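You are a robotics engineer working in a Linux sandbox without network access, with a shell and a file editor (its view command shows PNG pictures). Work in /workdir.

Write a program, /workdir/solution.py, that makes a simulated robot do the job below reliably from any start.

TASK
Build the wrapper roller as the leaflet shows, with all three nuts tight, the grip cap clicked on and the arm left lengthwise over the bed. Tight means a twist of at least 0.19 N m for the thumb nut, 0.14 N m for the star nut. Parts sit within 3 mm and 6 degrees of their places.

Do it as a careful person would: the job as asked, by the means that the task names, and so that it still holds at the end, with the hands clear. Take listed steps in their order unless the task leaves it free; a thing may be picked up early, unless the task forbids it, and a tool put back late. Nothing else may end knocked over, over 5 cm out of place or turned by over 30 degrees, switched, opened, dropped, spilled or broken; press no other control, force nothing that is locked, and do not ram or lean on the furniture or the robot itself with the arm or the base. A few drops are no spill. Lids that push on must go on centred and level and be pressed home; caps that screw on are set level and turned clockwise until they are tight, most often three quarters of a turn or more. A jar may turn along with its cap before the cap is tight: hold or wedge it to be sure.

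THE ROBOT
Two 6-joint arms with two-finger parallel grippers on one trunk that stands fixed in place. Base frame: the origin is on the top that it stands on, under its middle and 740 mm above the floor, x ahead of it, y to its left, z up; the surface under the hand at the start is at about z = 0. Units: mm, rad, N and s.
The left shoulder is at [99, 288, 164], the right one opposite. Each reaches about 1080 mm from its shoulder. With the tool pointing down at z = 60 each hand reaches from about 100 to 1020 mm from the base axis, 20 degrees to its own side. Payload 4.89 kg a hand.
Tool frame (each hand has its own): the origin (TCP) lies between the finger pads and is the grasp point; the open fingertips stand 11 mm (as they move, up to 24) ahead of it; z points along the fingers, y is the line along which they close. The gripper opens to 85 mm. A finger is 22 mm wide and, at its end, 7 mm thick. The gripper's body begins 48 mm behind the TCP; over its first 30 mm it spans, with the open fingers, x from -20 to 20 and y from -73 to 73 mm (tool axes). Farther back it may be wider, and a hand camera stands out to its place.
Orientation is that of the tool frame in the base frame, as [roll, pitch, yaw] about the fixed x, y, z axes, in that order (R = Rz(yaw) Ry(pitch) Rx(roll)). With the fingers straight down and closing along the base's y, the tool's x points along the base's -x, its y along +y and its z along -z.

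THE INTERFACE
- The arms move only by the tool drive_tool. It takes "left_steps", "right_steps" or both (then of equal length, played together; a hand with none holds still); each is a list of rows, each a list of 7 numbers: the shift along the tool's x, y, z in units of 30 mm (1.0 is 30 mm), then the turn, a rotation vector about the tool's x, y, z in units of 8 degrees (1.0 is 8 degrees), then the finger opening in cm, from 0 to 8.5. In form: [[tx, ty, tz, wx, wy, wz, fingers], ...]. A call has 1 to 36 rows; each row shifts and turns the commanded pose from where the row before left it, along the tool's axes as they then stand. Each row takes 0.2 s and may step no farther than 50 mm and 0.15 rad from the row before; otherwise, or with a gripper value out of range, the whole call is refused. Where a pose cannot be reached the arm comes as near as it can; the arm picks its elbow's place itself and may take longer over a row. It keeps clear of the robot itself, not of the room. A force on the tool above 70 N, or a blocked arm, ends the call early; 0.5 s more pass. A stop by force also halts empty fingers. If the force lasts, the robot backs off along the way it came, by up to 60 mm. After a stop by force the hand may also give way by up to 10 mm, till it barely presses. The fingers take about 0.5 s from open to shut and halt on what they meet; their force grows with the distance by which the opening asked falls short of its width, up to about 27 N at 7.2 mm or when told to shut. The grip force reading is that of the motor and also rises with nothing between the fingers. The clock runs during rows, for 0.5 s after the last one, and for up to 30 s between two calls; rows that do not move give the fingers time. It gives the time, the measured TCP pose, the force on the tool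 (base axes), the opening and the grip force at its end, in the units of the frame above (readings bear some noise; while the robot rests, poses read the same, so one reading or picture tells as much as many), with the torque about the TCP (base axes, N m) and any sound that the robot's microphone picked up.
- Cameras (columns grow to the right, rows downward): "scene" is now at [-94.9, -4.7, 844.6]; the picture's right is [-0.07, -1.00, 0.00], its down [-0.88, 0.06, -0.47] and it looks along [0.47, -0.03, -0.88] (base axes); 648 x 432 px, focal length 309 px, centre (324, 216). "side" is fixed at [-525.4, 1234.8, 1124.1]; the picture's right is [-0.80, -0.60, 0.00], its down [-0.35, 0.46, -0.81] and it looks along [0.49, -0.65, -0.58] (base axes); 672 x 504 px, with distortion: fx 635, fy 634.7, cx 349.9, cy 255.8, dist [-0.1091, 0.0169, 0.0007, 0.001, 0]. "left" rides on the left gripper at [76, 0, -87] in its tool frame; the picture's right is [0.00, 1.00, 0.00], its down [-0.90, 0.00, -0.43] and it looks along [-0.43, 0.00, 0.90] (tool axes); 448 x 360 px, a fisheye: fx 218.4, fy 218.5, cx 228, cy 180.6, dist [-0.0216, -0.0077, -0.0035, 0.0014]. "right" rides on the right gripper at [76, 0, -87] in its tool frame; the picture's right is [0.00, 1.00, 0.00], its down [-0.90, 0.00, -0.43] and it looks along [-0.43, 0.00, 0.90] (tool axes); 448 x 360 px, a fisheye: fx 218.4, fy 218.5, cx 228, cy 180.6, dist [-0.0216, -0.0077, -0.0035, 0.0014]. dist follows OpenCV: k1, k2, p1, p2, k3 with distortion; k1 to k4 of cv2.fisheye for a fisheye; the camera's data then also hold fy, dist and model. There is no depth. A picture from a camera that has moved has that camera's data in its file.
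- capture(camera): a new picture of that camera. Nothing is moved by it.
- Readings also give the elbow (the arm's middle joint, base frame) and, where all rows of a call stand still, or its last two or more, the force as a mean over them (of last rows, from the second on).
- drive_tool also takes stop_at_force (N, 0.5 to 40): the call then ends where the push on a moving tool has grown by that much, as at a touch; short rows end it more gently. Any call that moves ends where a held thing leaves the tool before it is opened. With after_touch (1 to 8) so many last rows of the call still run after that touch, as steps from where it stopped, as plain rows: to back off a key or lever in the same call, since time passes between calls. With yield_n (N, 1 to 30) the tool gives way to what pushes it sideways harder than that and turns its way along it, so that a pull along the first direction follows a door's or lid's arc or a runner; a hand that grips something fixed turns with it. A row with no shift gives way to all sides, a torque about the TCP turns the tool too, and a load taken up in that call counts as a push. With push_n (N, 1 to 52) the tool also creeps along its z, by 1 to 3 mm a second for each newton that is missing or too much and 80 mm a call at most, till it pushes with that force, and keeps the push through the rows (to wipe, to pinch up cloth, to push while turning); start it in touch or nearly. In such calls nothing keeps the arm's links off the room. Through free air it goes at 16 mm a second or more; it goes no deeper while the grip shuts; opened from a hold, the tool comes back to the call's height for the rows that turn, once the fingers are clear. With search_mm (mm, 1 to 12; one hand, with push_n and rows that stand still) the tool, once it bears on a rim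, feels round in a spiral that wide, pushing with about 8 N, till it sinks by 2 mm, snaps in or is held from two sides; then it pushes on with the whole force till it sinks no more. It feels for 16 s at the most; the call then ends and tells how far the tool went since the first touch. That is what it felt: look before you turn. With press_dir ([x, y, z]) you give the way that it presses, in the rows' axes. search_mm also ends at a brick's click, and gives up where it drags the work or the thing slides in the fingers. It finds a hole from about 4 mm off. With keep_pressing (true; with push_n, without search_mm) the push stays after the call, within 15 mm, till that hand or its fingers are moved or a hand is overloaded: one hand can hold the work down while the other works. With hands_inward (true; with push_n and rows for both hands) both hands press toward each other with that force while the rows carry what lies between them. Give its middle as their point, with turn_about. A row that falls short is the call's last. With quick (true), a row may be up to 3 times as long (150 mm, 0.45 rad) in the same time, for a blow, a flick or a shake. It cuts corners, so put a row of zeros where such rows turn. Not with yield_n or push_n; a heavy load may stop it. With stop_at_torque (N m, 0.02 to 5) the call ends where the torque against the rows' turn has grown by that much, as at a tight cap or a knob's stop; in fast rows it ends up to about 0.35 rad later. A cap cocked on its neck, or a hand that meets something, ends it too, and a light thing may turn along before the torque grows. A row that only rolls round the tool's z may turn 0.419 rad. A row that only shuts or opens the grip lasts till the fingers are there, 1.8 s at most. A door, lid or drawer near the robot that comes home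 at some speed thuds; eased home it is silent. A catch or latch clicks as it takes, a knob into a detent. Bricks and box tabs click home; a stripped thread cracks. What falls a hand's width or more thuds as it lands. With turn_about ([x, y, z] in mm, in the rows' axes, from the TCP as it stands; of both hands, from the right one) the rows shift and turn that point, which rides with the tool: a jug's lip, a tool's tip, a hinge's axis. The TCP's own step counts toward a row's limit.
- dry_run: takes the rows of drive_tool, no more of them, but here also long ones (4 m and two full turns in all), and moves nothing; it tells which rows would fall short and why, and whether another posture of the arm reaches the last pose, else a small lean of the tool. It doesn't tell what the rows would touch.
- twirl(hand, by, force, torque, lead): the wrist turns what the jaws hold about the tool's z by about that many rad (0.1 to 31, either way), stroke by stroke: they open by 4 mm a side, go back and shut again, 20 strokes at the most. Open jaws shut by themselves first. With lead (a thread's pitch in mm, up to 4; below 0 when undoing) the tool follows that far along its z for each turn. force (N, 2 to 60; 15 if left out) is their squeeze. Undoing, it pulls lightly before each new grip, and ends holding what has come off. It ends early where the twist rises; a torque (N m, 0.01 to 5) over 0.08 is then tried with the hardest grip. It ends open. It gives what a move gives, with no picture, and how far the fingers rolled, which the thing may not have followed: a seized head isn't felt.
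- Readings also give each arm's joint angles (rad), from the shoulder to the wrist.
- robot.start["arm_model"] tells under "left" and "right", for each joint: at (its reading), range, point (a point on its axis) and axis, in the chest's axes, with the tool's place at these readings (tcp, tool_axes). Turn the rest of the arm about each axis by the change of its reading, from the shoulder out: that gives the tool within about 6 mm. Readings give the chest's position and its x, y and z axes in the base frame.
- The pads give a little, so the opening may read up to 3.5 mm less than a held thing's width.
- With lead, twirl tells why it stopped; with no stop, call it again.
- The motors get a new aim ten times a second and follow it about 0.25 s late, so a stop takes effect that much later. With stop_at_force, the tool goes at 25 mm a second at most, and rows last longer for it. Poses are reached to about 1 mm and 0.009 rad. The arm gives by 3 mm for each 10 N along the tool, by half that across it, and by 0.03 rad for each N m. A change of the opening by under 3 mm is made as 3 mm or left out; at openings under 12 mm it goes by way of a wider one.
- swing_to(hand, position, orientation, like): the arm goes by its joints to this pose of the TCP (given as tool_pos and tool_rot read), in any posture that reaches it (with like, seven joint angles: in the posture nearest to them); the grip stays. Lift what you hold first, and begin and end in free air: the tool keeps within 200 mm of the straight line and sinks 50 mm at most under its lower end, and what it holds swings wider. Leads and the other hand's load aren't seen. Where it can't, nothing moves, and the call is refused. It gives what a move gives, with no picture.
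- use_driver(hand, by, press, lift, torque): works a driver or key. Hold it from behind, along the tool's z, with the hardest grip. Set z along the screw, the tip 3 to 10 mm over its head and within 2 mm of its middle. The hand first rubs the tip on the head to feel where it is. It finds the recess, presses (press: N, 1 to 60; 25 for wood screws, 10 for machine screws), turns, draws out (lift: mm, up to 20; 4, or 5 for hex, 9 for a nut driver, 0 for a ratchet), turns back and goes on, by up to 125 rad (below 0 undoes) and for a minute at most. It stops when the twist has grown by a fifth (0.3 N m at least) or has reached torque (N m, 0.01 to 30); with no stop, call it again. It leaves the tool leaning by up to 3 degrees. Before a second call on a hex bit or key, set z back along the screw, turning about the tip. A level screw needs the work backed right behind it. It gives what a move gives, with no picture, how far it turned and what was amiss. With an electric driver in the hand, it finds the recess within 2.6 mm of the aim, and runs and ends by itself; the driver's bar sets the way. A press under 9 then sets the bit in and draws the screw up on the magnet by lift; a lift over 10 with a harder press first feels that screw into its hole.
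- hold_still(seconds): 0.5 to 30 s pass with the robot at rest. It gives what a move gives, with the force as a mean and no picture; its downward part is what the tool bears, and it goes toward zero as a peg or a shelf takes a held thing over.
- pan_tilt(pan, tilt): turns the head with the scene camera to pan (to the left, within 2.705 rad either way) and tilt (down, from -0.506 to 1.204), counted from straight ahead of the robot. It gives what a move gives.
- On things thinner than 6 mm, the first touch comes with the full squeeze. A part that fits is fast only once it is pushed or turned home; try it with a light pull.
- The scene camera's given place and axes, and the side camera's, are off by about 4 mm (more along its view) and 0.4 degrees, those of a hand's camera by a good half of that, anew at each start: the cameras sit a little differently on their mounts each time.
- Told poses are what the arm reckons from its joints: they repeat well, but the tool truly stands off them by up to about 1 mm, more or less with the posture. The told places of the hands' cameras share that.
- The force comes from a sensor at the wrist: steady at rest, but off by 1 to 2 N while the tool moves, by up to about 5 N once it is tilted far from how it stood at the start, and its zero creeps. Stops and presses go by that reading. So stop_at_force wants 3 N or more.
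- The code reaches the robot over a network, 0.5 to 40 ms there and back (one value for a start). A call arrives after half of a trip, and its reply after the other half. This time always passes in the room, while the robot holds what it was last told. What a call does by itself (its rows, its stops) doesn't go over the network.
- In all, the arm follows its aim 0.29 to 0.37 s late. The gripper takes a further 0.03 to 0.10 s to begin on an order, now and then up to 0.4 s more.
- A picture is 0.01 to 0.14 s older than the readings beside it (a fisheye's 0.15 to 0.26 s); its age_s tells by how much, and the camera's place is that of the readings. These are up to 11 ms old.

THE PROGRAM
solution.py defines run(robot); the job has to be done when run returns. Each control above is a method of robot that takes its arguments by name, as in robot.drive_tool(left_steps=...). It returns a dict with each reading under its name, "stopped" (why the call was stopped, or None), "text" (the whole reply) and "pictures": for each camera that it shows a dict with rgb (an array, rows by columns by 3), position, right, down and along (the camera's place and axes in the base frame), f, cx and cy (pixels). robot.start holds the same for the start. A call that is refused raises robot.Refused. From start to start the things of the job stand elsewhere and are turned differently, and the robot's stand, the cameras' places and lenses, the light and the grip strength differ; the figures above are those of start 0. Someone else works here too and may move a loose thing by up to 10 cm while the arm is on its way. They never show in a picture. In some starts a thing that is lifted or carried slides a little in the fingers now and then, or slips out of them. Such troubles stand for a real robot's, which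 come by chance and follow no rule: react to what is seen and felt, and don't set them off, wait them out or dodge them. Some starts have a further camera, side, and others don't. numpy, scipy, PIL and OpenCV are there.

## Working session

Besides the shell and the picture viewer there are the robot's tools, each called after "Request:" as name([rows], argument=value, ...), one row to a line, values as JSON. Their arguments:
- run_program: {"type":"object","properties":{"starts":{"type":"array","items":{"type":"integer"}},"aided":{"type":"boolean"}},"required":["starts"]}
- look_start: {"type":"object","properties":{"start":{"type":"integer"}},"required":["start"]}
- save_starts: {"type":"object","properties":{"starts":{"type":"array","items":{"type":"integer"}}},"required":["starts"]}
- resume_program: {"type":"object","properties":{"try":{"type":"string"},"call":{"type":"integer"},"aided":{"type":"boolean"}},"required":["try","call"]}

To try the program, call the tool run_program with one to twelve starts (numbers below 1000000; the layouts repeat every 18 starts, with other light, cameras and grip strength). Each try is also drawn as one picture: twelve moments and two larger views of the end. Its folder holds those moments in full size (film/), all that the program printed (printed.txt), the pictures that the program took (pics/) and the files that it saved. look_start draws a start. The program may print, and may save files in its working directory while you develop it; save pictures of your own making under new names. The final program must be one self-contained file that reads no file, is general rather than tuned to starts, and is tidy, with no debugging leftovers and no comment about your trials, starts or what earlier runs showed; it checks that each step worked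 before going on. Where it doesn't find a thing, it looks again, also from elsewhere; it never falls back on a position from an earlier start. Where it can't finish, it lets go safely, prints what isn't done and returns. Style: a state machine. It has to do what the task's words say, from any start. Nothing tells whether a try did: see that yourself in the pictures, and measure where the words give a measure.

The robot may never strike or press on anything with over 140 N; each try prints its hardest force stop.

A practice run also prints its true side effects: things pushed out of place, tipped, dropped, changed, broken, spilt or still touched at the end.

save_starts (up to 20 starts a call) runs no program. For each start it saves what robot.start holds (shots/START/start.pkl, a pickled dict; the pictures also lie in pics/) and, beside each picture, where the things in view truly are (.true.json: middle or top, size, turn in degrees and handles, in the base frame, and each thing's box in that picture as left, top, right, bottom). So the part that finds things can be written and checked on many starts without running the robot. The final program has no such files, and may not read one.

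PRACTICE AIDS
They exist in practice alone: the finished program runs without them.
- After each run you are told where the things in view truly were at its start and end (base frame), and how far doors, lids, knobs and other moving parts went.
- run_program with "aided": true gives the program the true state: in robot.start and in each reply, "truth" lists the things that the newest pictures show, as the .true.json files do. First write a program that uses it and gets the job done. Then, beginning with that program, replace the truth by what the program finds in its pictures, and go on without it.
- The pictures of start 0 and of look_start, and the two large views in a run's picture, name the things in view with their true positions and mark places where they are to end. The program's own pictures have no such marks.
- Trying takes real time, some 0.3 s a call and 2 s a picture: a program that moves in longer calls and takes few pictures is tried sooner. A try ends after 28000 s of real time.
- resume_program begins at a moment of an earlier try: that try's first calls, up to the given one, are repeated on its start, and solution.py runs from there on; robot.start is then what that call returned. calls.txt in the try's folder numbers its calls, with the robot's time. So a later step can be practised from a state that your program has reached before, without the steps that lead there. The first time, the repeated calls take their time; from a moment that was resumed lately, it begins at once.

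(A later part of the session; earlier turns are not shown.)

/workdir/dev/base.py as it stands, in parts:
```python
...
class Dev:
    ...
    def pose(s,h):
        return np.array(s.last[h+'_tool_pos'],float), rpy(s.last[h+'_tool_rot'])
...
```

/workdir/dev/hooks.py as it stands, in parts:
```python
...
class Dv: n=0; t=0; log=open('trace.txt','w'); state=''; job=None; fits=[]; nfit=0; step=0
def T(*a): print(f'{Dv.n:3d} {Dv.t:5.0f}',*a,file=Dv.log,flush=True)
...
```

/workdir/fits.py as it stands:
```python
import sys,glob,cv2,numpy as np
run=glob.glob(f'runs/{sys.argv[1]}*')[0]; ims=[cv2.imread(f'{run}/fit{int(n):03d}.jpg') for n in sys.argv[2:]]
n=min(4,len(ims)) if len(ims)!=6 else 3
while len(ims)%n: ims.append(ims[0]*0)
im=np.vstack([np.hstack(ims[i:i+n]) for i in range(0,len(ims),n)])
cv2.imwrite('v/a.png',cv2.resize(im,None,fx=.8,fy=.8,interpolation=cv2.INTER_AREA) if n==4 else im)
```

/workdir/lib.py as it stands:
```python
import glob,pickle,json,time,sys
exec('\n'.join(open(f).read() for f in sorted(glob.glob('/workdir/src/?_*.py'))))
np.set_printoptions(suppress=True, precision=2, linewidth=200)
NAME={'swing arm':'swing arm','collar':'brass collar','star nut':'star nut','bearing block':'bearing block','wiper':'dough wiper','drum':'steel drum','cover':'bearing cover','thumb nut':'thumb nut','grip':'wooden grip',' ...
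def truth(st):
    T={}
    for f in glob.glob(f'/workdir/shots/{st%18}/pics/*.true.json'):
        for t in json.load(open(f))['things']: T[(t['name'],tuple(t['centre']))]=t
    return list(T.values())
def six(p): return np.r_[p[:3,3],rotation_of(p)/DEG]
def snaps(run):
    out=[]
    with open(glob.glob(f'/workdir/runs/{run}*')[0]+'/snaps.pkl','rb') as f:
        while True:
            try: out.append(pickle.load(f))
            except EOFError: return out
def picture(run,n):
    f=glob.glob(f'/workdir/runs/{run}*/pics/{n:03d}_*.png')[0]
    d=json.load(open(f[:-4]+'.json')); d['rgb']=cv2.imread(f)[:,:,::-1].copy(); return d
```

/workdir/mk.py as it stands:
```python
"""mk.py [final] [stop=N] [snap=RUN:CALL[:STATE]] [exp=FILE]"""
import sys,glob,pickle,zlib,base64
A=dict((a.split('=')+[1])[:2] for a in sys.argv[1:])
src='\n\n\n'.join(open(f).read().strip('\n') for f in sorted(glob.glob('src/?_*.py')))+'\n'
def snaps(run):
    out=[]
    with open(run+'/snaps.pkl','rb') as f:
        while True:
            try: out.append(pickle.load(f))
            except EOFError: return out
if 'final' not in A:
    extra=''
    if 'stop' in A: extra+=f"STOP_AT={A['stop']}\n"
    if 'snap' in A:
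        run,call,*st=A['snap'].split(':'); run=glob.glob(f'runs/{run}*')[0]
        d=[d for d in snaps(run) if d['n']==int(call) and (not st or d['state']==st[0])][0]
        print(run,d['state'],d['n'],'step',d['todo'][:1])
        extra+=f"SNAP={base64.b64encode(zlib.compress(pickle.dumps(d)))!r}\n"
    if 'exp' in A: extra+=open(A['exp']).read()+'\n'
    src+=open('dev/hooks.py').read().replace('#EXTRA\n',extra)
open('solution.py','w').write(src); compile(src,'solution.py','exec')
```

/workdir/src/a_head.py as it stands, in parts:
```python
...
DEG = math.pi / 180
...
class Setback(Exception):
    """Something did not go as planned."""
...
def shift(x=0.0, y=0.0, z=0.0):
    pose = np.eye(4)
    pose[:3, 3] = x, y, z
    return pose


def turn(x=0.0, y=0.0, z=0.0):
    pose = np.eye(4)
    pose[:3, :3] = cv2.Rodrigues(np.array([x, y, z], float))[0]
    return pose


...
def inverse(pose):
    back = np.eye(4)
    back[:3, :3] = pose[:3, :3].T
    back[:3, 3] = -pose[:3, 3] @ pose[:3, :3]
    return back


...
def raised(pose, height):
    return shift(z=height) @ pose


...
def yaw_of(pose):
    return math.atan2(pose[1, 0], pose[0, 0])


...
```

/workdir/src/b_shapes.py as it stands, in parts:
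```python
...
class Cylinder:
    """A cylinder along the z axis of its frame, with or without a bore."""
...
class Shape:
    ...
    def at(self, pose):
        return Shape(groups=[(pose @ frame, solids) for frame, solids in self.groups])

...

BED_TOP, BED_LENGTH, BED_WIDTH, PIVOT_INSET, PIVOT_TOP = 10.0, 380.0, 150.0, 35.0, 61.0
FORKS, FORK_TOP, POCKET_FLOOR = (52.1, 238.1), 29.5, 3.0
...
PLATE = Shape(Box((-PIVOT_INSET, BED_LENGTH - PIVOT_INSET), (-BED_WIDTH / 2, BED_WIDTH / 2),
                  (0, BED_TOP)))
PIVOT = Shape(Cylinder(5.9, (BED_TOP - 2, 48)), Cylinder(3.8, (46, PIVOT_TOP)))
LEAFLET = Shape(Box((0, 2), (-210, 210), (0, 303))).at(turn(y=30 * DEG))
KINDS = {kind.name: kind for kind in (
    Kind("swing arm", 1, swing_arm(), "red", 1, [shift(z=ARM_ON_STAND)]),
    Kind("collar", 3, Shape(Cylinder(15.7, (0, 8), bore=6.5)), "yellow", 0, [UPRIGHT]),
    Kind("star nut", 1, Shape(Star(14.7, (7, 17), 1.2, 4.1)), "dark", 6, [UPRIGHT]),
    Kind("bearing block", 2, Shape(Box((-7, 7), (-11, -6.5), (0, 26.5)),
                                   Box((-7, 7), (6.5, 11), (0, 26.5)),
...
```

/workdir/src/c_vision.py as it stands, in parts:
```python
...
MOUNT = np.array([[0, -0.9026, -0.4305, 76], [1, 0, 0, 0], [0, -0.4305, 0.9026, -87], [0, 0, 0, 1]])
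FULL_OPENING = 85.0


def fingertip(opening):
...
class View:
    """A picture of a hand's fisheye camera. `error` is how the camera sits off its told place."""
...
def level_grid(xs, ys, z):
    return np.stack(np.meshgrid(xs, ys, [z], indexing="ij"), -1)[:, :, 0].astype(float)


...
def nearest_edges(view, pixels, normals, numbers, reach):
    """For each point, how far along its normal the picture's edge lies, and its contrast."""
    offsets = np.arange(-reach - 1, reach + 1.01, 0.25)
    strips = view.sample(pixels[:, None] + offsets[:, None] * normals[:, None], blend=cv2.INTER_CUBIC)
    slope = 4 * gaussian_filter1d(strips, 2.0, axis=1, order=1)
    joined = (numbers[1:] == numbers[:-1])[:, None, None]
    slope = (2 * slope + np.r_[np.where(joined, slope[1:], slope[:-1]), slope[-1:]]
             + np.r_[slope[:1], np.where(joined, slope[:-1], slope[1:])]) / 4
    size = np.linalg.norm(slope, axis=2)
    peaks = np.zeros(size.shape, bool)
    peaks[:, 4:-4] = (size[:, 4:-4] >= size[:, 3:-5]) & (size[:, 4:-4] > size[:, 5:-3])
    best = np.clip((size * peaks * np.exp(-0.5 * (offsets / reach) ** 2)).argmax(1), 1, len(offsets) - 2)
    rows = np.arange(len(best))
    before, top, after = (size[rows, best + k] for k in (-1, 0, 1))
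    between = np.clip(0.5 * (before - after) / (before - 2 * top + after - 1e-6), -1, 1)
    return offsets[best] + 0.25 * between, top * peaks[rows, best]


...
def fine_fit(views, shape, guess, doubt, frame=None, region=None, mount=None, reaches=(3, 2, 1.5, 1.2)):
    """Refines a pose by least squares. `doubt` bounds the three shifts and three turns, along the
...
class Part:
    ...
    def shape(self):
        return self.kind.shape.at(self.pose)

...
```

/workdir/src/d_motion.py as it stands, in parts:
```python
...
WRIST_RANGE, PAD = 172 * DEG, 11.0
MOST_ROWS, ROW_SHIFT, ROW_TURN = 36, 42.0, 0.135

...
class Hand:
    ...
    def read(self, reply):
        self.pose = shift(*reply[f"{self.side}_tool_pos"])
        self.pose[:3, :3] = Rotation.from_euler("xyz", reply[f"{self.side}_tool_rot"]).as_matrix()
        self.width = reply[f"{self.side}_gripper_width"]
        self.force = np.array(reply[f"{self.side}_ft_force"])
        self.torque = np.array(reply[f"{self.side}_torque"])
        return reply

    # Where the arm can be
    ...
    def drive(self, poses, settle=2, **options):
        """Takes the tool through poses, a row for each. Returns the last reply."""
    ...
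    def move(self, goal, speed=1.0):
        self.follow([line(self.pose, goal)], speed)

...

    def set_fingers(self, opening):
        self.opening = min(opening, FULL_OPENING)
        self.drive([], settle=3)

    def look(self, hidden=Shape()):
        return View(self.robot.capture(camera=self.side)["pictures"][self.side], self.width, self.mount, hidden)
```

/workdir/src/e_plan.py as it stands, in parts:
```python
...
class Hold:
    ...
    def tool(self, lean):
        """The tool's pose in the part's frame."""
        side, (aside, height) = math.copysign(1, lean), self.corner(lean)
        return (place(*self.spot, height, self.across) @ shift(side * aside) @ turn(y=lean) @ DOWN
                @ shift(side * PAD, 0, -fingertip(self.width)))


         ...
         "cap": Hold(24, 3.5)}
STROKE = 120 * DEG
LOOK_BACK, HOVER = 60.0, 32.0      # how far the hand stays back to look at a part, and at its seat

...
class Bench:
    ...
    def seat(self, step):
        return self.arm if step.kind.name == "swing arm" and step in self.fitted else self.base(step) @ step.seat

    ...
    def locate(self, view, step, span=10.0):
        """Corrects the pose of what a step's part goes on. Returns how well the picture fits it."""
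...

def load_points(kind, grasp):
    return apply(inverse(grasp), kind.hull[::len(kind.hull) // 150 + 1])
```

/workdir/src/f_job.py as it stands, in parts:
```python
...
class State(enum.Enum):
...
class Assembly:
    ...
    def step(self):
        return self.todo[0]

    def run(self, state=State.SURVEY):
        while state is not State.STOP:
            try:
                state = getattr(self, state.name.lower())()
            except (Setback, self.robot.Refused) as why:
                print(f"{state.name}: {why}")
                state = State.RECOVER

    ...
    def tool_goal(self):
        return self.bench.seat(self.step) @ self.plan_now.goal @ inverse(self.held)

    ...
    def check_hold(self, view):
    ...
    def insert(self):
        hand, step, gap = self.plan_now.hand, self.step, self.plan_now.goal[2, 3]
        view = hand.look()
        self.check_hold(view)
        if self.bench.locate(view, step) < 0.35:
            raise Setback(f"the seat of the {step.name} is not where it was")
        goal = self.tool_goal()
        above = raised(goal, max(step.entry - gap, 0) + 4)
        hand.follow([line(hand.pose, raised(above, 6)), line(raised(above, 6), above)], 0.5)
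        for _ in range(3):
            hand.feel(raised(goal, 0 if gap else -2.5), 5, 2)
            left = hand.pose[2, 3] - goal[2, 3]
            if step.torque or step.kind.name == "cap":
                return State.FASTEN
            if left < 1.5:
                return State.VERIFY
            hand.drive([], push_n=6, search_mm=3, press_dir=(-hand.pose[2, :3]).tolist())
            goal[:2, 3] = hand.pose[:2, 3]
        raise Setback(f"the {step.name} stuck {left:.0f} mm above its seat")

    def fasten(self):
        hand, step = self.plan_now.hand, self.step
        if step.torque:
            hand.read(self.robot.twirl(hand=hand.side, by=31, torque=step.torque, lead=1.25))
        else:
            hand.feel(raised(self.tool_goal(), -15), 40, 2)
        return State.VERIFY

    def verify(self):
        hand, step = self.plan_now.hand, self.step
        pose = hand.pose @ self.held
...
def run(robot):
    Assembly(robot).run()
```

```bash
cd /workdir && python3 - <<'E'
import re
s=open('src/c_vision.py').read()
s=s.replace('''    return offsets[best] + 0.25 * between, top * peaks[rows, best]
''','''    burnt = [np.clip((strips[rows, np.clip(best + k, 0, len(offsets) - 1)] - 240) / 12, 0, 1).mean(1) for k in (-7, 7)]
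    return offsets[best] + 0.25 * between + GLARE * (burnt[1] - burnt[0]), top * peaks[rows, best]
''')
s=s.replace('''FULL_OPENING = 85.0
''','''FULL_OPENING = 85.0
GLARE = 0.6                        # pixels by which a burnt-out patch grows over its true edge
''')
open('src/c_vision.py','w').write(s)
E
cat > t1.py <<'E'
from lib import *
import lib
S={(d['state'],d['n']):d for d in snaps('007')}
d=S[('INSERT',75)]; mount=d['hands'][0][0]
K=KINDS['collar']
for G in (0,0.3,0.6,0.9):
    lib.GLARE=G
    v=View(picture('007',94),31.2,mount); v0=View(picture('007',90),31.2,mount)
    f0=fine_fit([v0],K.shape,shift(490.4,347.7,0),[2,2,.002,0,0,0]); h0=inverse(v0.tool)@f0.pose
    f1=fine_fit([v],K.shape,v.tool@h0,[2,2,.002,0,0,0]); h1=inverse(v.tool)@f1.pose
    v.hidden=K.shape.at(f1.pose)
    out=[]
    for sh,reg in ((PLATE+PIVOT,100),(PIVOT,100),(PLATE,100)):
        f=fine_fit([v],sh,d['bed'],[3,3,.002,0,0,.02],None,(d['bed'][:3,3],reg)); out.append(np.r_[f.pose[:2,3],f.quality])
    print(G,h0[:3,3],h1[:3,3],f0.quality,f1.quality,*out, 'tool goal', (shift(*out[0][:2])@turn(z=yaw_of(f1.pose))@inverse(h1))[:2,3])
E
python3 t1.py
```

```text
0 [ 0.99  0.09 23.97] [ 0.9   0.13 23.97] 0.8997569128799052 0.78030101121487 [397.73 183.84   0.78] [398.05 183.34   0.6 ] [397.74 183.88   0.88] tool goal [398.57 183.72]
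0.3 [ 0.99  0.12 23.97] [ 0.97  0.05 23.97] 0.8624648706537402 0.7673055472235617 [397.79 183.58   0.81] [397.91 183.44   0.66] [397.78 183.62   0.88] tool goal [398.71 183.53]
0.6 [ 0.97  0.12 23.97] [ 1.16  0.03 23.97] 0.7484609714603428 0.7100972460387713 [397.82 183.38   0.81] [397.91 183.49   0.64] [397.82 183.37   0.89] tool goal [398.93 183.3 ]
0.9 [ 0.92  0.04 23.97] [ 1.41  0.01 23.97] 0.6096453821252025 0.6502314978311662 [397.86 183.12   0.75] [397.85 183.48   0.54] [397.86 183.09   0.87] tool goal [399.23 183.01]
```

```bash
cd /workdir && python3 - <<'E'
s=open('src/c_vision.py').read()
s=s.replace("GLARE = 0.6 ","GLARE = 0.4 ")
open('src/c_vision.py','w').write(s)
s=open('src/d_motion.py').read()
s=s.replace('''    def set_fingers(self, opening):''','''    def lower(self, goal, force, rise=0.0, step=2.0):
        """Goes over a pose, rising first if told to, and feels straight down to it."""
        depth = self.pose[2, 3] + rise - goal[2, 3]
        poses = [raised(self.pose, rise)] * bool(rise) + [raised(goal, depth)] * 2
        poses += [raised(goal, left) for left in np.linspace(depth, 0, max(1, round(depth / step)) + 1)[1:]]
        return bool(self.drive(poses, stop_at_force=force)["stopped"])

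    def set_fingers(self, opening):''')
open('src/d_motion.py','w').write(s)
s=open('src/e_plan.py').read()
s=s.replace('''def load_points(''','''def next_tap(missed):
    """The likeliest place of a hole, given the places at which a part has met its rim."""
    spots = level_grid(*[np.arange(-4, 4.01, 0.1)] * 2, 0)[..., :2]
    odds = (1 + (spots ** 2).sum(2)) ** -2
    for spot in missed:
        odds *= 1 - 0.9 * np.exp(-(np.linalg.norm(spots - spot, axis=2) / PLAY) ** 4)
    return spots[np.unravel_index(cv2.GaussianBlur(odds, (0, 0), 3).argmax(), odds.shape)]


def load_points(''')
s=s.replace('''STROKE = 120 * DEG
''','''STROKE, PLAY = 120 * DEG, 0.6
''')
open('src/e_plan.py','w').write(s)
s=open('src/f_job.py').read()
a=s.index('        above = raised(goal, max(step.entry - gap, 0) + 4)'); b=s.index('    def fasten(self):')
s=s[:a]+'''        above = raised(goal, max(step.entry - gap, 0) + 4)
        hand.move(above, 0.5)
        if step.torque or step.kind.name == "cap":
            hand.lower(goal, 4)
            return State.FASTEN
        self.tap_home(hand, goal)
        return State.VERIFY

    def tap_home(self, hand, goal):
        """Lowers the held part to its seat. Where it meets a rim, it taps around for the way in."""
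        deepest, missed, aim = np.inf, [], goal
        for _ in range(25):
            hand.lower(raised(aim, -2.5), 5, rise=2.5 * bool(missed))
            left = hand.pose[2, 3] - goal[2, 3]
            if left < 1.8:
                return
            if left < deepest - 2:
                deepest, missed, middle = left, [], aim[:2, 3]
            missed.append(hand.pose[:2, 3] - middle)
            aim = shift(*middle + next_tap(missed) - goal[:2, 3]) @ goal
        raise Setback(f"the {self.step.name} stuck {left:.0f} mm above its seat")

'''+s[b:]
open('src/f_job.py','w').write(s)
E
cat > dev/x1.py <<'E'
def experiment(job,state):
    job.insert0=job.insert
    def ins():
        if job.step.kind.name!='swing arm': return job.insert0()
        hand=job.plan_now.hand; view=hand.look(); job.check_hold(view); job.bench.locate(view,job.step)
        return State.STOP
    job.insert=ins
    job.run(state)
E
python3 mk.py snap=007:75 exp=dev/x1.py
```

```text
runs/007_start0 INSERT 75 step [0]
```

Request:
resume_program(try="007_start0", call=75)

```text
start 0: the program ran to its end; ended at 164 s after 16 calls; force stops 0; side effects: sr arm is still touched; picture: runs/010_start0/film.png
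truly, at the start (base frame, mm): roller bed middle [408.0, 29.0, 30.0], turned -86.0 degrees; swing arm middle [216.0, 24.0, 61.0], turned -92.0 degrees; brass collar middle [325.0, 274.0, 4.0], turned -171.0 degrees; brass collar middle [490.0, 347.0, 4.0], turned -50.0 degrees; brass collar middle [417.0, 461.0, 4.0], turned 170.0 degrees; bearing block middle [261.0, 300.0, 13.0], turned -173.0 degrees; bearing cover middle [317.0, 399.0, 5.0], turned 28.0 degrees; bearing block middle [549.0, 383.0, 13.0], turned -52.0 degrees; bearing cover middle [256.0, 466.0, 5.0], turned -112.0 degrees; dough wiper middle [289.0, -455.0, 13.0], turned -11.0 degrees; steel drum middle [471.0, -303.0, 27.0], turned 15.0 degrees; wooden grip middle [426.0, 394.0, 38.0], turned 149.0 degrees; thumb nut middle [251.0, -265.0, 8.0], turned 74.0 degrees; thumb nut middle [378.0, -307.0, 8.0], turned 61.0 degrees; star nut middle [183.0, -291.0, 9.0], turned -158.0 degrees; grip cap middle [235.0, 394.0, 8.0], turned 74.0 degrees
truly, at the end (base frame, mm): roller bed middle [408.0, 29.0, 30.0], turned -86.0 degrees; swing arm middle [411.0, 37.0, 142.0], turned -86.0 degrees; brass collar middle [325.0, 274.0, 4.0], turned -171.0 degrees; brass collar middle [398.0, 183.0, 14.0], turned -45.0 degrees; brass collar middle [417.0, 461.0, 4.0], turned 170.0 degrees; bearing block middle [261.0, 300.0, 13.0], turned -173.0 degrees; bearing cover middle [317.0, 399.0, 5.0], turned 28.0 degrees; bearing block middle [549.0, 383.0, 13.0], turned -52.0 degrees; bearing cover middle [256.0, 466.0, 5.0], turned -112.0 degrees; dough wiper middle [289.0, -455.0, 13.0], turned -11.0 degrees; steel drum middle [471.0, -303.0, 27.0], turned 15.0 degrees; wooden grip middle [426.0, 394.0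, 38.0], turned 149.0 degrees; thumb nut middle [251.0, -265.0, 8.0], turned 74.0 degrees; thumb nut middle [378.0, -307.0, 8.0], turned 61.0 degrees; star nut middle [183.0, -291.0, 9.0], turned -158.0 degrees; grip cap middle [235.0, 394.0, 8.0], turned 74.0 degrees
calls 91 time 163.5 todo 14
```

```bash
cd /workdir && cat runs/010_start0/trace.txt && ls runs/010_start0/pics && python3 fits.py 010 1 2 3 4 5 6 7
```

```text
 75     0 INSERT
 76     0    fit 1 check_hold q=0.77 seen=0.77 d= [-0.12  0.34  0.   -0.    0.   -0.02] at [398.58 181.76  92.2 ] -11.1
 76     0    fit 2 locate q=0.83 seen=0.79 d= [-0.09  0.36  0.   -0.   -0.   -0.06] at [397.95 183.24   0.12] -86.0
 77   137    l drive 5  [398.6, 182.9, 89.8] F [-0.5, 0.0, -0.5] M [-0.02, -0.05, -0.01] w 31.2  
 78   144    l drive 33 {'stop_at_force': 5} [398.3, 182.7, 34.5] F [-0.2, 0.2, 0.3] M [0.0, -0.04, 0.0] w 31.2 row 32: TOUCH 
 78   144 VERIFY
 79   145    l drive 3  [398.3, 182.7, 34.5] F [-0.1, 0.3, 0.0] M [-0.05, -0.03, 0.0] w 40.4  
 80   147    l drive 7  [398.2, 182.7, 94.2] F [0.1, 0.3, -0.5] M [-0.04, 0.02, -0.02] w 40.4  
 81   147    fit 3 verify q=0.62 seen=0.63 d= [-0.28 -0.44 -0.23  0.06  0.04 -0.  ] at [397.59 182.85   9.9 ] -11.0
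 81   147 ===== 1 swing arm
 82   147 PLAN left part [217.71 170.48  11.94] grasp [167.   31.   26.8   0.    0.    0. ] pick [-49.06 435.36  -0.03  -0.21 -42.74] goal [0. 0. 0. 0. 0. 0.] cpu 0.1
 82   147 PICK
 83   152    l drive 21  [243.4, 3.2, 99.9] F [0.2, 0.0, 0.5] M [-0.01, 0.03, -0.01] w 24.4  
 84   152    fit 4 pick q=0.70 seen=0.60 d= [ 0.   -0.08 -0.    0.    0.   -0.02] at [217.76 170.4   11.94] -91.8
 85   154    l drive 5  [243.2, 3.1, 70.9] F [0.0, 0.5, 0.5] M [-0.08, 0.01, -0.01] w 24.4  
 86   156    l drive 8 {'stop_at_force': 8} [244.2, 2.2, 38.9] F [-0.6, 0.8, 0.2] M [-0.11, -0.08, 0.0] w 24.4  
 87   157    l drive 3  [244.1, 2.2, 39.0] F [-0.8, 1.1, 0.2] M [-0.26, -0.06, -0.04] w 14.0  
 88   157    fit 5 pick q=0.72 seen=0.32 d= [ 0.85  0.27 -0.   -0.   -0.   -0.02] at [218.65 170.67  11.94] -91.8
 89   160    l drive 8  [244.2, 1.7, 99.3] F [-0.7, 0.2, -3.5] M [-0.04, -0.16, -0.01] w 14.0  
 89   160 CARRY
 91   164    fit 6 check_hold q=0.76 seen=0.33 d= [ 0.09 -0.27  0.2  -0.37 -0.17 -0.18] at [398.95 183.12  91.67] -86.4
 91   164    fit 7 locate q=0.61 seen=0.18 d= [-0.   -0.5  -0.    0.    0.   -0.52] at [397.44 176.83   0.12] -85.5
095_left.json
095_left.png
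101_left.json
101_left.png
105_left.json
105_left.png
109_left.json
109_left.png
113_left.json
113_left.png
```

View /workdir/v/a.png

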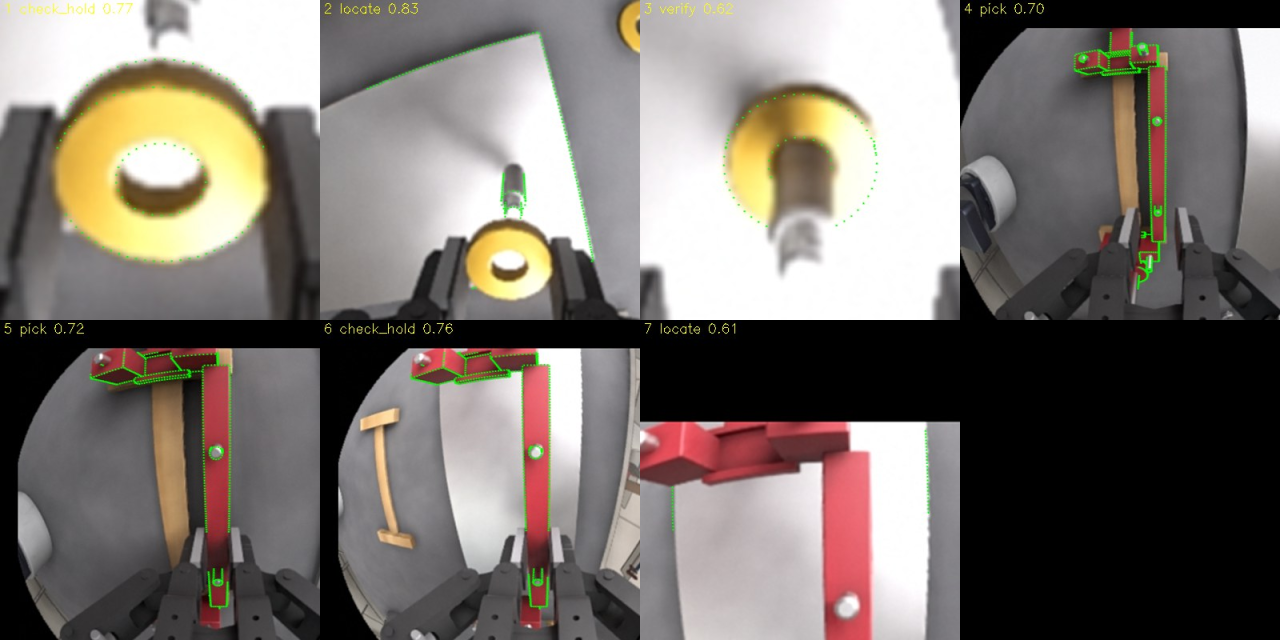

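```bash
cd /workdir && cat > dev/x1.py <<'E'
def experiment(job,state):
    hand=job.plan_now.hand; Dv.state='INSERT'
    job.check_hold(hand.look())
    goal=job.tool_goal()
    def hub(): 
        p=hand.pose@job.held; return p[:3,3]
    def show(): T('      hub',hub(),'Mwrist',hand.torque+np.cross(hand.pose[:3,2]*0.1,hand.force))
    T('bed',job.bench.bed[:3,3])
    hand.move(raised(goal,47),0.4); show()
    hand.lower(raised(goal,34),5); show()
    for dx in (1.6,0):
        hand.lower(shift(dx,0,32.5)@goal,5,rise=2); show()
        for z in (31,29.5,28,26.5,25):
            r=hand.drive([shift(dx,0,z)@goal],settle=3); show()
        print(r['text'][:900]); print(list(r))
        hand.move(shift(dx,0,35)@goal,0.1); show()
        job.check_hold(hand.look())
E
python3 mk.py snap=010:90 exp=dev/x1.py
```

```text
Traceback (most recent call last):
  File "/workdir/mk.py", line 16, in <module>
    d=[d for d in snaps(run) if d['n']==int(call) and (not st or d['state']==st[0])][0]
      ~~~~~~~~~~~~~~~~~~~~~~~~~~~~~~~~~~~~~~~~~~~~~~~~~~~~~~~~~~~~~~~~~~~~~~~~~~~~~~^^^
IndexError: list index out of range
```

Request:
resume_program(try="010_start0", call=90)

```text
start 0: the program ran to its end; ended at 164 s after 1 calls; force stops 0; side effects: sr arm is still touched; picture: runs/011_start0/film.png
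truly, at the start (base frame, mm): roller bed middle [408.0, 29.0, 30.0], turned -86.0 degrees; swing arm middle [216.0, 24.0, 61.0], turned -92.0 degrees; brass collar middle [325.0, 274.0, 4.0], turned -171.0 degrees; brass collar middle [490.0, 347.0, 4.0], turned -50.0 degrees; brass collar middle [417.0, 461.0, 4.0], turned 170.0 degrees; bearing block middle [261.0, 300.0, 13.0], turned -173.0 degrees; bearing cover middle [317.0, 399.0, 5.0], turned 28.0 degrees; bearing block middle [549.0, 383.0, 13.0], turned -52.0 degrees; bearing cover middle [256.0, 466.0, 5.0], turned -112.0 degrees; dough wiper middle [289.0, -455.0, 13.0], turned -11.0 degrees; steel drum middle [471.0, -303.0, 27.0], turned 15.0 degrees; wooden grip middle [426.0, 394.0, 38.0], turned 149.0 degrees; thumb nut middle [251.0, -265.0, 8.0], turned 74.0 degrees; thumb nut middle [378.0, -307.0, 8.0], turned 61.0 degrees; star nut middle [183.0, -291.0, 9.0], turned -158.0 degrees; grip cap middle [235.0, 394.0, 8.0], turned 74.0 degrees
truly, at the end (base frame, mm): roller bed middle [408.0, 29.0, 30.0], turned -86.0 degrees; swing arm middle [411.0, 37.0, 142.0], turned -86.0 degrees; brass collar middle [325.0, 274.0, 4.0], turned -171.0 degrees; brass collar middle [398.0, 183.0, 14.0], turned -45.0 degrees; brass collar middle [417.0, 461.0, 4.0], turned 170.0 degrees; bearing block middle [261.0, 300.0, 13.0], turned -173.0 degrees; bearing cover middle [317.0, 399.0, 5.0], turned 28.0 degrees; bearing block middle [549.0, 383.0, 13.0], turned -52.0 degrees; bearing cover middle [256.0, 466.0, 5.0], turned -112.0 degrees; dough wiper middle [289.0, -455.0, 13.0], turned -11.0 degrees; steel drum middle [471.0, -303.0, 27.0], turned 15.0 degrees; wooden grip middle [426.0, 394.0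, 38.0], turned 149.0 degrees; thumb nut middle [251.0, -265.0, 8.0], turned 74.0 degrees; thumb nut middle [378.0, -307.0, 8.0], turned 61.0 degrees; star nut middle [183.0, -291.0, 9.0], turned -158.0 degrees; grip cap middle [235.0, 394.0, 8.0], turned 74.0 degrees
INSERT: the collar has shifted in the fingers
calls 76 time 0 todo 15
```

```bash
cd /workdir && cat runs/011_start0/trace.txt; head -c 1800 runs/011_start0/printed.txt
```

```text
 75     0 INSERT
 76     0    fit 1 check_hold q=0.11 seen=0.44 d= [ 0.17 -0.04  0.    0.   -0.   -0.  ] at [440.41  18.38  95.4 ] -85.9
 76     0   !! Setback the collar has shifted in the fingers
 76     0 RECOVER
INSERT: the collar has shifted in the fingers
calls 76 time 0 todo 15
```

```bash
cd /workdir && sed -i "s/Dv.state='INSERT'/Dv.state='INSERT'; Dv.n=90/" dev/x1.py && python3 mk.py snap=010:89 exp=dev/x1.py && tail -3 runs/010_start0/calls.txt | cut -c1-150
```

```text
runs/010_start0 CARRY 89 step [1]
89 159.7 s drive_tool
90 163.5 s drive_tool
91 163.6 s capture
```

Request:
resume_program(try="010_start0", call=90)

```text
start 0: the program ran to its end; ended at 189 s after 19 calls; force stops 0; side effects: sr arm is still touched; picture: runs/012_start0/film.png
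truly, at the start (base frame, mm): roller bed middle [408.0, 29.0, 30.0], turned -86.0 degrees; swing arm middle [216.0, 24.0, 61.0], turned -92.0 degrees; brass collar middle [325.0, 274.0, 4.0], turned -171.0 degrees; brass collar middle [490.0, 347.0, 4.0], turned -50.0 degrees; brass collar middle [417.0, 461.0, 4.0], turned 170.0 degrees; bearing block middle [261.0, 300.0, 13.0], turned -173.0 degrees; bearing cover middle [317.0, 399.0, 5.0], turned 28.0 degrees; bearing block middle [549.0, 383.0, 13.0], turned -52.0 degrees; bearing cover middle [256.0, 466.0, 5.0], turned -112.0 degrees; dough wiper middle [289.0, -455.0, 13.0], turned -11.0 degrees; steel drum middle [471.0, -303.0, 27.0], turned 15.0 degrees; wooden grip middle [426.0, 394.0, 38.0], turned 149.0 degrees; thumb nut middle [251.0, -265.0, 8.0], turned 74.0 degrees; thumb nut middle [378.0, -307.0, 8.0], turned 61.0 degrees; star nut middle [183.0, -291.0, 9.0], turned -158.0 degrees; grip cap middle [235.0, 394.0, 8.0], turned 74.0 degrees
truly, at the end (base frame, mm): roller bed middle [408.0, 29.0, 30.0], turned -86.0 degrees; swing arm middle [412.0, 36.0, 103.0], turned -86.0 degrees; brass collar middle [325.0, 274.0, 4.0], turned -171.0 degrees; brass collar middle [398.0, 183.0, 14.0], turned -45.0 degrees; brass collar middle [417.0, 461.0, 4.0], turned 170.0 degrees; bearing block middle [261.0, 300.0, 13.0], turned -173.0 degrees; bearing cover middle [317.0, 399.0, 5.0], turned 28.0 degrees; bearing block middle [549.0, 383.0, 13.0], turned -52.0 degrees; bearing cover middle [256.0, 466.0, 5.0], turned -112.0 degrees; dough wiper middle [289.0, -455.0, 13.0], turned -11.0 degrees; steel drum middle [471.0, -303.0, 27.0], turned 15.0 degrees; wooden grip middle [426.0, 394.0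, 38.0], turned 149.0 degrees; thumb nut middle [251.0, -265.0, 8.0], turned 74.0 degrees; thumb nut middle [378.0, -307.0, 8.0], turned 61.0 degrees; star nut middle [183.0, -291.0, 9.0], turned -158.0 degrees; grip cap middle [235.0, 394.0, 8.0], turned 74.0 degrees
oint angles: [0.569, 0.335, 0.0, 1.934, 2.264, 1.578, -0.93]
left_elbow: [174.0, 339.1, 564.8]
right_tool_pos: [399.2, -565.1, 349.5]
right_tool_rot: [3.14, -0.003, 2.362]
right_ft_force: [-0.2, 0.3, 0.0]
right_mean force: [-0.2, 0.33, -0.14]
right_torque: [-0.04, -0.03, -0.01]
right_gripper_width: 85.2
right_gripper_force: 0.0
right_joint angles: [-0.777, -0.353, 0.0, 1.848, 1.492, 1.569, 0.003]
right_elbow: [-40.2, -311.8, 563.1]
left joints allow a turn about the tool's z of: [2.094, -3.84]
chest position: [0.0, -0.0, 164.1]
chest axes: [[1.0, 0.0, 0.0], [0.0, 1.0, 0.0], [0.0, 0.0, 1.0]]
head pan, tilt: [-0.072, 1.077]
['stopped', 'text', 'time_s', 'left_tool_pos', 'left_tool_rot', 'left_ft_force', 'left_mean force', 'left_torque', 'left_gripper_width', 'left_gripper_force', 'left_joint angles', 'left_elbow', 'right_tool_pos', 'right_tool_rot', 'right_ft_force', 'right_mean force', 'right_torque', 'right_gripper_width', 'right_gripper_force', 'right_joint angles', 'right_elbow', "left joints allow a turn about the tool's z of", 'chest position', 'chest axes', 'head pan, tilt', 'pictures']
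time_s: 187.7
left_tool_pos: [440.0, 17.7, 70.2]
left_tool_rot: [-3.133, -0.005, 1.644]
left_ft_force: [-0.2, -0.6, -2.2]
left_mean force: [-0.16, -0.55, -2.24]
left_torque: [0.13, -0.06, -0.01]
left_gripper_width: 14.0
left_gripper_force: 26.4
left_joint angles: [0.569, 0.333, 0.0, 1.936, 2.26, 1.569, -0.929]
left_elbow: [173.0, 338.9, 566.1]
right_tool_pos: [399.2, -565.1, 349.5]
right_tool_rot: [3.14, -0.003, 2.362]
right_ft_force: [-0.3, 0.4, -0.1]
right_mean force: [-0.18, 0.29, -0.16]
right_torque: [-0.04, -0.04, -0.01]
right_gripper_width: 85.2
right_gripper_force: 0.0
right_joint angles: [-0.777, -0.353, 0.0, 1.848, 1.492, 1.569, 0.003]
right_elbow: [-40.2, -311.8, 563.1]
left joints allow a turn about the tool's z of: [2.094, -3.84]
chest position: [0.0, -0.0, 164.1]
chest axes: [[1.0, 0.0, 0.0], [0.0, 1.0, 0.0], [0.0, 0.0, 1.0]]
head pan, tilt: [-0.072, 1.077]
['stopped', 'text', 'time_s', 'left_tool_pos', 'left_tool_rot', 'left_ft_force', 'left_mean force', 'left_torque', 'left_gripper_width', 'left_gripper_force', 'left_joint angles', 'left_elbow', 'right_tool_pos', 'right_tool_rot', 'right_ft_force', 'right_mean force', 'right_torque', 'right_gripper_width', 'right_gripper_force', 'right_joint angles', 'right_elbow', "left joints allow a turn about the tool's z of", 'chest position', 'chest axes', 'head pan, tilt', 'pictures']
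calls 109 time 189.3 todo 14
```

```bash
cd /workdir && cat runs/012_start0/trace.txt; head -c 1800 runs/012_start0/printed.txt
```

```text
 91     0    fit 1 check_hold q=0.76 seen=0.33 d= [ 0.17 -0.01  0.1  -0.25 -0.22 -0.12] at [398.97 183.11  91.71] -86.4
 91     0 bed [397.95 183.24   0.12]
 92   165    l drive 5  [440.4, 17.8, 92.0] F [-0.5, -0.1, -2.2] M [0.01, -0.12, -0.02] w 14.0  
 92   165       hub [397.74 183.11  65.42] Mwrist [-0.   -0.07 -0.02]
 93   168    l drive 11 {'stop_at_force': 5} [440.9, 17.4, 78.6] F [-0.2, 0.4, -2.1] M [-0.05, -0.08, -0.01] w 14.0  
 93   168       hub [398.24 182.71  52.02] Mwrist [-0.01 -0.06 -0.01]
 94   170    l drive 7 {'stop_at_force': 5} [442.1, 18.6, 77.2] F [0.0, 0.3, -2.7] M [-0.05, -0.06, -0.01] w 14.0  
 94   170       hub [399.24 183.95  51.17] Mwrist [-0.02 -0.06 -0.01]
 95   171    l drive 4  [441.7, 17.4, 76.1] F [-0.2, 0.1, -3.0] M [0.0, -0.09, -0.01] w 14.0  
 95   171       hub [399.12 182.47  47.95] Mwrist [ 0.01 -0.07 -0.01]
 96   173    l drive 4  [441.8, 18.6, 74.1] F [-0.2, 0.1, -2.8] M [-0.03, -0.08, 0.0] w 14.0  
 96   173       hub [399.06 183.93  47.78] Mwrist [-0.02 -0.06  0.  ]
 97   174    l drive 4  [441.4, 17.7, 74.0] F [-1.2, 0.2, -1.7] M [0.16, 0.03, 0.19] w 14.0  
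 97   174       hub [398.93 183.08  47.57] Mwrist [0.18 0.15 0.19]
 98   176    l drive 4  [442.3, 17.9, 70.9] F [-1.2, 0.2, -1.0] M [0.28, 0.1, 0.25] w 14.0  
 98   176       hub [399.77 183.36  45.04] Mwrist [0.3  0.22 0.25]
 99   177    l drive 4  [441.9, 18.2, 70.4] F [-1.8, 1.1, -1.0] M [0.17, 0.01, 0.23] w 14.0  
 99   177       hub [399.74 183.66  43.99] Mwrist [0.28 0.19 0.23]
100   179    l drive 5  [442.2, 17.3, 79.2] F [-1.3, -0.2, -3.5] M [0.02, -0.16, 0.08] w 14.0  
100   179       hub [400.8  182.72  51.35] Mwrist [-0.   -0.03  0.08]
101   179    fit 2 check_hold q=0.77 seen=0.33 d= [ 0.17 -0.22  0.36 -0.29  1.48 -0.22] at [399.97 182.91  55.15] -86.1
102   181    l drive 7 {'stop_at_force': 5} [440.2, 17.4, 77.7] F [0.1, 0.5, -2.5] M [-0.06, -0.03, -0.02] w 14.0  
102   181       hub [396.39 182.7   54.31] Mwrist [-0.01 -0.04 -0.02]
103   182    l drive 4  [440.1, 18.4, 75.8] F [-0.3, 0.3, -2.3] M [-0.04, -0.09, -0.01] w 14.0  
103   182       hub [396.54 183.93  53.63] Mwrist [-0.01 -0.06 -0.01]
104   184    l drive 4  [441.1, 18.6, 73.8] F [-0.4, 0.2, -2.2] M [-0.04, -0.11, 0.0] w 14.0  
104   184       hub [397.56 183.93  50.11] Mwrist [-0.02 -0.07  0.  ]
105   185    l drive 4  [440.0, 17.6, 73.2] F [-0.3, 0.3, -3.1] M [-0.05, -0.1, 0.01] w 14.0  
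105   185       hub [397.84 183.44  50.6 ] Mwrist [-0.02 -0.07  0.01]
106   186    l drive 4  [440.0, 17.5, 71.1] F [-0.1, -0.1, -2.4] M [0.02, -0.08, -0.01] w 14.0  
106   186       hub [396.57 183.02  48.6 ] Mwrist [ 0.01 -0.07 -0.01]
107   188    l drive 4  [440.0, 17.7, 70.2] F [-0.2, -0.6, -2.2] M [0.13, -0.06, -0.01] w 14.0  
107   188       hub [396.36 183.06  46.97] Mwrist [ 0.07 -0.04 -0.01]
108   189    l drive 5  [441.2, 18.4, 79.7] F [-0.1, 0.6, -3.4] M [-0.08, -0.06, -0.02] w 14.0  
108   189       hub [397.56 183.72  56.14] Mwrist [-0.02 -0.05 -0.02]
109   189    fit 3 check_hold q=0.76 seen=0.33 d= [-0.18  0.06 -0.17 -0.12  0.08  0.07] at [397.86 183.6   56.48] -85.8
time_s: 177.0
left_tool_pos: [441.9, 18.2, 70.4]
left_tool_rot: [-3.14, -0.01, 1.641]
left_ft_force: [-1.8, 1.1, -1.0]
left_mean force: [-1.33, 0.52, -1.26]
left_torque: [0.17, 0.01, 0.23]
left_gripper_width: 14.0
left_gripper_force: 27.2
left_joint angles: [0.569, 0.335, 0.0, 1.934, 2.264, 1.578, -0.93]
left_elbow: [174.0, 339.1, 564.8]
right_tool_pos: [399.2, -565.1, 349.5]
right_tool_rot: [3.14, -0.003, 2.362]
right_ft_force: [-0.2, 0.3, 0.0]
right_mean force: [-0.2, 0.33, -0.14]
right_torque: [-0.04, -0.03, -0.01]
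right_gripper_width: 85.2
right_gripper_force: 0.0
right_joint angles: [-0.777, -0.353, 0.0, 1.848, 1.492, 1.569, 0.003]
right_elbow: [-40.2, -311.8, 563.1]
left joints allow a turn about the tool's z of: [2.094, -3.84]
chest position: [0.0, -0.0, 164.1]
chest axes: [[1.0, 0.0, 0.0], [0.0, 1.0, 0.0], [0.0, 0.0, 1.0]]
head pan, tilt: [-0.072, 1.077]
['stopped', 'text', 'time_s', 'left_tool_pos', 'left_tool_rot', 'left_ft_force', 'left_mean force', 'left_torque', 'left_gripper_width', 'left_gripper_force', 'left_joint angles', 'left_elbow', 'right_tool_pos', 'right_tool_rot', 'right_ft_force', 'right_mean force', 'right_torque', 'right_gripper_width', 'right_gripper_force', 'right_joint angles', 'right_elbow', "left joints allow a turn about the tool's z of", 'chest position', 'chest axes', 'head pan, tilt', 'pictures']
time_s: 187.7
left_tool_pos: [440.0, 17.7, 70.2]
left_tool_rot: [-3.133, -0.005, 1.644]
left_ft_force: [-0.2, -0.6, -2.2]
left_mean force: [-0.16, -0.55, -2.24]
left_torque: [0.13, -0.06, -0.01]
left_gripper_width: 14.0
left_gripper_force: 26.4
left_joint angles: [0.569, 0.333, 0.0, 1.936, 2.26, 1.569, -0.929]
left_elbow: [173.0, 338.9, 566.1]
right_tool_pos: [399.2, -565.1, 349.5]
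right_tool_rot: [3.14, -0.003, 2.362]
right_ft_force: [-0.3, 
```

```bash
cd /workdir && python3 - <<'E'
s=open('src/d_motion.py').read()
s=s.replace('''        self.force = np.array(reply[f"{self.side}_ft_force"])
        self.torque = np.array(reply[f"{self.side}_torque"])
''','''        force = np.array(reply[f"{self.side}_ft_force"])
        self.force = np.array(reply.get(f"{self.side}_mean force", force))
        self.torque = reply[f"{self.side}_torque"] + np.cross(SENSOR_LEVER * self.pose[:3, 2], force - self.force)
''')
s=s.replace('''MOST_ROWS, ROW_SHIFT''','''SENSOR_LEVER = 0.11                         # m from the force sensor to the TCP
MOST_ROWS, ROW_SHIFT''')
s=s.replace("self.drive(poses, stop_at_force=force)[","self.drive(poses, 3, stop_at_force=force)[")
open('src/d_motion.py','w').write(s)
s=open('src/f_job.py').read()
s=s.replace('''        if self.bench.locate(view, step) < 0.35:
            raise''','''        if step.kind is not ARM and self.bench.locate(view, step) < 0.35:
            raise''')
s=s.replace('''        self.tap_home(hand, goal)
        return State.VERIFY
''','''        (self.ease_home if step.kind is ARM else self.tap_home)(hand, goal)
        return State.VERIFY

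    def ease_home(self, hand, goal):
        """The swing arm would turn in the fingers if its far-off hub were pushed. It goes down in
        short steps, and gives way to the forces on the hub."""
        height, aim, missed, rise = PIVOT_SHOULDER + 2 - self.step.seat[2, 3], np.zeros(2), [], 0.0
        hand.lower(raised(goal, height), 5)
        free_force, free_torque = hand.force, hand.torque
        for _ in range(50):
            height = max(height - 3.5, -1.0) if not rise else height
            hand.lower(shift(*aim, height) @ goal, 5, rise)
            hub = hand.pose @ self.held
            lever = (hub - hand.pose)[:3, 3] / 1000
            along = lever * (lever @ (hand.force - free_force))
            push = (along + np.cross(hand.torque - free_torque, lever)) / (lever @ lever)
            off = hub[:3, 3] - self.bench.seat(self.step)[:3, 3]
            print(np.round(aim,1), round(height,1), off.round(1), push.round(1))
            if height < 1.5 and (push[2] > 0.6 or height < 0):
                return
            rise = 4.0 * (push[2] > 0.7)
            if rise and np.hypot(*push[:2]) < 0.7:
                missed.append(off[:2])
                aim = next_tap(missed)
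            else:
                aim = aim + np.clip(0.5 * push[:2], -0.9, 0.9)
            if push[2] > 1.5:
                self.check_hold(hand.look())
                goal = self.tool_goal()
        raise Setback("the swing arm did not go down over the pivot stud")
''')
open('src/f_job.py','w').write(s)
s=open('src/b_shapes.py').read()
s=s.replace('''BED_TOP, BED_LENGTH, BED_WIDTH, PIVOT_INSET, PIVOT_TOP = 10.0, 380.0, 150.0, 35.0, 61.0''','''BED_TOP, BED_LENGTH, BED_WIDTH = 10.0, 380.0, 150.0
PIVOT_INSET, PIVOT_SHOULDER, PIVOT_TOP = 35.0, 48.3, 61.0''')
s=s.replace("Cylinder(5.9, (BED_TOP - 2, 48))","Cylinder(5.9, (BED_TOP - 2, PIVOT_SHOULDER))")
s+='ARM = KINDS["swing arm"]\n'
open('src/b_shapes.py','w').write(s)
E
cat > dev/x1.py <<'E'
def print(*a,**k): T('     ',*a)
def experiment(job,state):
    Dv.n=90
    def fasten():
        return State.STOP
    job.fasten=fasten
    job.run(State.INSERT)
E
python3 mk.py snap=010:89 exp=dev/x1.py
```

```text
runs/010_start0 CARRY 89 step [1]
```

Request:
resume_program(try="010_start0", call=90)

```text
start 0: the program crashed; ended at 164 s after 0 calls; force stops 0; side effects: sr arm is still touched; picture: runs/013_start0/film.png
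truly, at the start (base frame, mm): roller bed middle [408.0, 29.0, 30.0], turned -86.0 degrees; swing arm middle [216.0, 24.0, 61.0], turned -92.0 degrees; brass collar middle [325.0, 274.0, 4.0], turned -171.0 degrees; brass collar middle [490.0, 347.0, 4.0], turned -50.0 degrees; brass collar middle [417.0, 461.0, 4.0], turned 170.0 degrees; bearing block middle [261.0, 300.0, 13.0], turned -173.0 degrees; bearing cover middle [317.0, 399.0, 5.0], turned 28.0 degrees; bearing block middle [549.0, 383.0, 13.0], turned -52.0 degrees; bearing cover middle [256.0, 466.0, 5.0], turned -112.0 degrees; dough wiper middle [289.0, -455.0, 13.0], turned -11.0 degrees; steel drum middle [471.0, -303.0, 27.0], turned 15.0 degrees; wooden grip middle [426.0, 394.0, 38.0], turned 149.0 degrees; thumb nut middle [251.0, -265.0, 8.0], turned 74.0 degrees; thumb nut middle [378.0, -307.0, 8.0], turned 61.0 degrees; star nut middle [183.0, -291.0, 9.0], turned -158.0 degrees; grip cap middle [235.0, 394.0, 8.0], turned 74.0 degrees
truly, at the end (base frame, mm): roller bed middle [408.0, 29.0, 30.0], turned -86.0 degrees; swing arm middle [411.0, 37.0, 142.0], turned -86.0 degrees; brass collar middle [325.0, 274.0, 4.0], turned -171.0 degrees; brass collar middle [398.0, 183.0, 14.0], turned -45.0 degrees; brass collar middle [417.0, 461.0, 4.0], turned 170.0 degrees; bearing block middle [261.0, 300.0, 13.0], turned -173.0 degrees; bearing cover middle [317.0, 399.0, 5.0], turned 28.0 degrees; bearing block middle [549.0, 383.0, 13.0], turned -52.0 degrees; bearing cover middle [256.0, 466.0, 5.0], turned -112.0 degrees; dough wiper middle [289.0, -455.0, 13.0], turned -11.0 degrees; steel drum middle [471.0, -303.0, 27.0], turned 15.0 degrees; wooden grip middle [426.0, 394.0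, 38.0], turned 149.0 degrees; thumb nut middle [251.0, -265.0, 8.0], turned 74.0 degrees; thumb nut middle [378.0, -307.0, 8.0], turned 61.0 degrees; star nut middle [183.0, -291.0, 9.0], turned -158.0 degrees; grip cap middle [235.0, 394.0, 8.0], turned 74.0 degrees
^^^^^^^^^^^^^^^^^^^^^^^^^^^^^^^^^^^^^^^^^^^^^^^^^^
  File "solution.py", line 1631, in print
    def print(*a,**k): T('     ',*a)
                       ~^^^^^^^^^^^^
  File "solution.py", line 1548, in T
    def T(*a): print(f'{Dv.n:3d} {Dv.t:5.0f}',*a,file=Dv.log,flush=True)
               ~~~~~^^^^^^^^^^^^^^^^^^^^^^^^^^^^^^^^^^^^^^^^^^^^^^^^^^^^
  File "solution.py", line 1631, in print
    def print(*a,**k): T('     ',*a)
                       ~^^^^^^^^^^^^
  File "solution.py", line 1548, in T
    def T(*a): print(f'{Dv.n:3d} {Dv.t:5.0f}',*a,file=Dv.log,flush=True)
               ~~~~~^^^^^^^^^^^^^^^^^^^^^^^^^^^^^^^^^^^^^^^^^^^^^^^^^^^^
  File "solution.py", line 1631, in print
    def print(*a,**k): T('     ',*a)
                       ~^^^^^^^^^^^^
  File "solution.py", line 1548, in T
    def T(*a): print(f'{Dv.n:3d} {Dv.t:5.0f}',*a,file=Dv.log,flush=True)
               ~~~~~^^^^^^^^^^^^^^^^^^^^^^^^^^^^^^^^^^^^^^^^^^^^^^^^^^^^
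  File "solution.py", line 1631, in print
    def print(*a,**k): T('     ',*a)
                       ~^^^^^^^^^^^^
  File "solution.py", line 1548, in T
    def T(*a): print(f'{Dv.n:3d} {Dv.t:5.0f}',*a,file=Dv.log,flush=True)
               ~~~~~^^^^^^^^^^^^^^^^^^^^^^^^^^^^^^^^^^^^^^^^^^^^^^^^^^^^
  File "solution.py", line 1631, in print
    def print(*a,**k): T('     ',*a)
                       ~^^^^^^^^^^^^
  File "solution.py", line 1548, in T
    def T(*a): print(f'{Dv.n:3d} {Dv.t:5.0f}',*a,file=Dv.log,flush=True)
               ~~~~~^^^^^^^^^^^^^^^^^^^^^^^^^^^^^^^^^^^^^^^^^^^^^^^^^^^^
  File "solution.py", line 1631, in print
    def print(*a,**k): T('     ',*a)
                       ~^^^^^^^^^^^^
  File "solution.py", line 1548, in T
    def T(*a): print(f'{Dv.n:3d} {Dv.t:5.0f}',*a,file=Dv.log,flush=True)
               ~~~~~^^^^^^^^^^^^^^^^^^^^^^^^^^^^^^^^^^^^^^^^^^^^^^^^^^^^
  File "solution.py", line 1631, in print
    def print(*a,**k): T('     ',*a)
                       ~^^^^^^^^^^^^
  File "solution.py", line 1548, in T
    def T(*a): print(f'{Dv.n:3d} {Dv.t:5.0f}',*a,file=Dv.log,flush=True)
               ~~~~~^^^^^^^^^^^^^^^^^^^^^^^^^^^^^^^^^^^^^^^^^^^^^^^^^^^^
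  File "solution.py", line 1631, in print
    def print(*a,**k): T('     ',*a)
                       ~^^^^^^^^^^^^
  File "solution.py", line 1548, in T
    def T(*a): print(f'{Dv.n:3d} {Dv.t:5.0f}',*a,file=Dv.log,flush=True)
               ~~~~~^^^^^^^^^^^^^^^^^^^^^^^^^^^^^^^^^^^^^^^^^^^^^^^^^^^^
RecursionError: maximum recursion depth exceeded
```

```bash
cd /workdir && cut -c1-190 runs/013_start0/trace.txt
```

```text
(no output)
```

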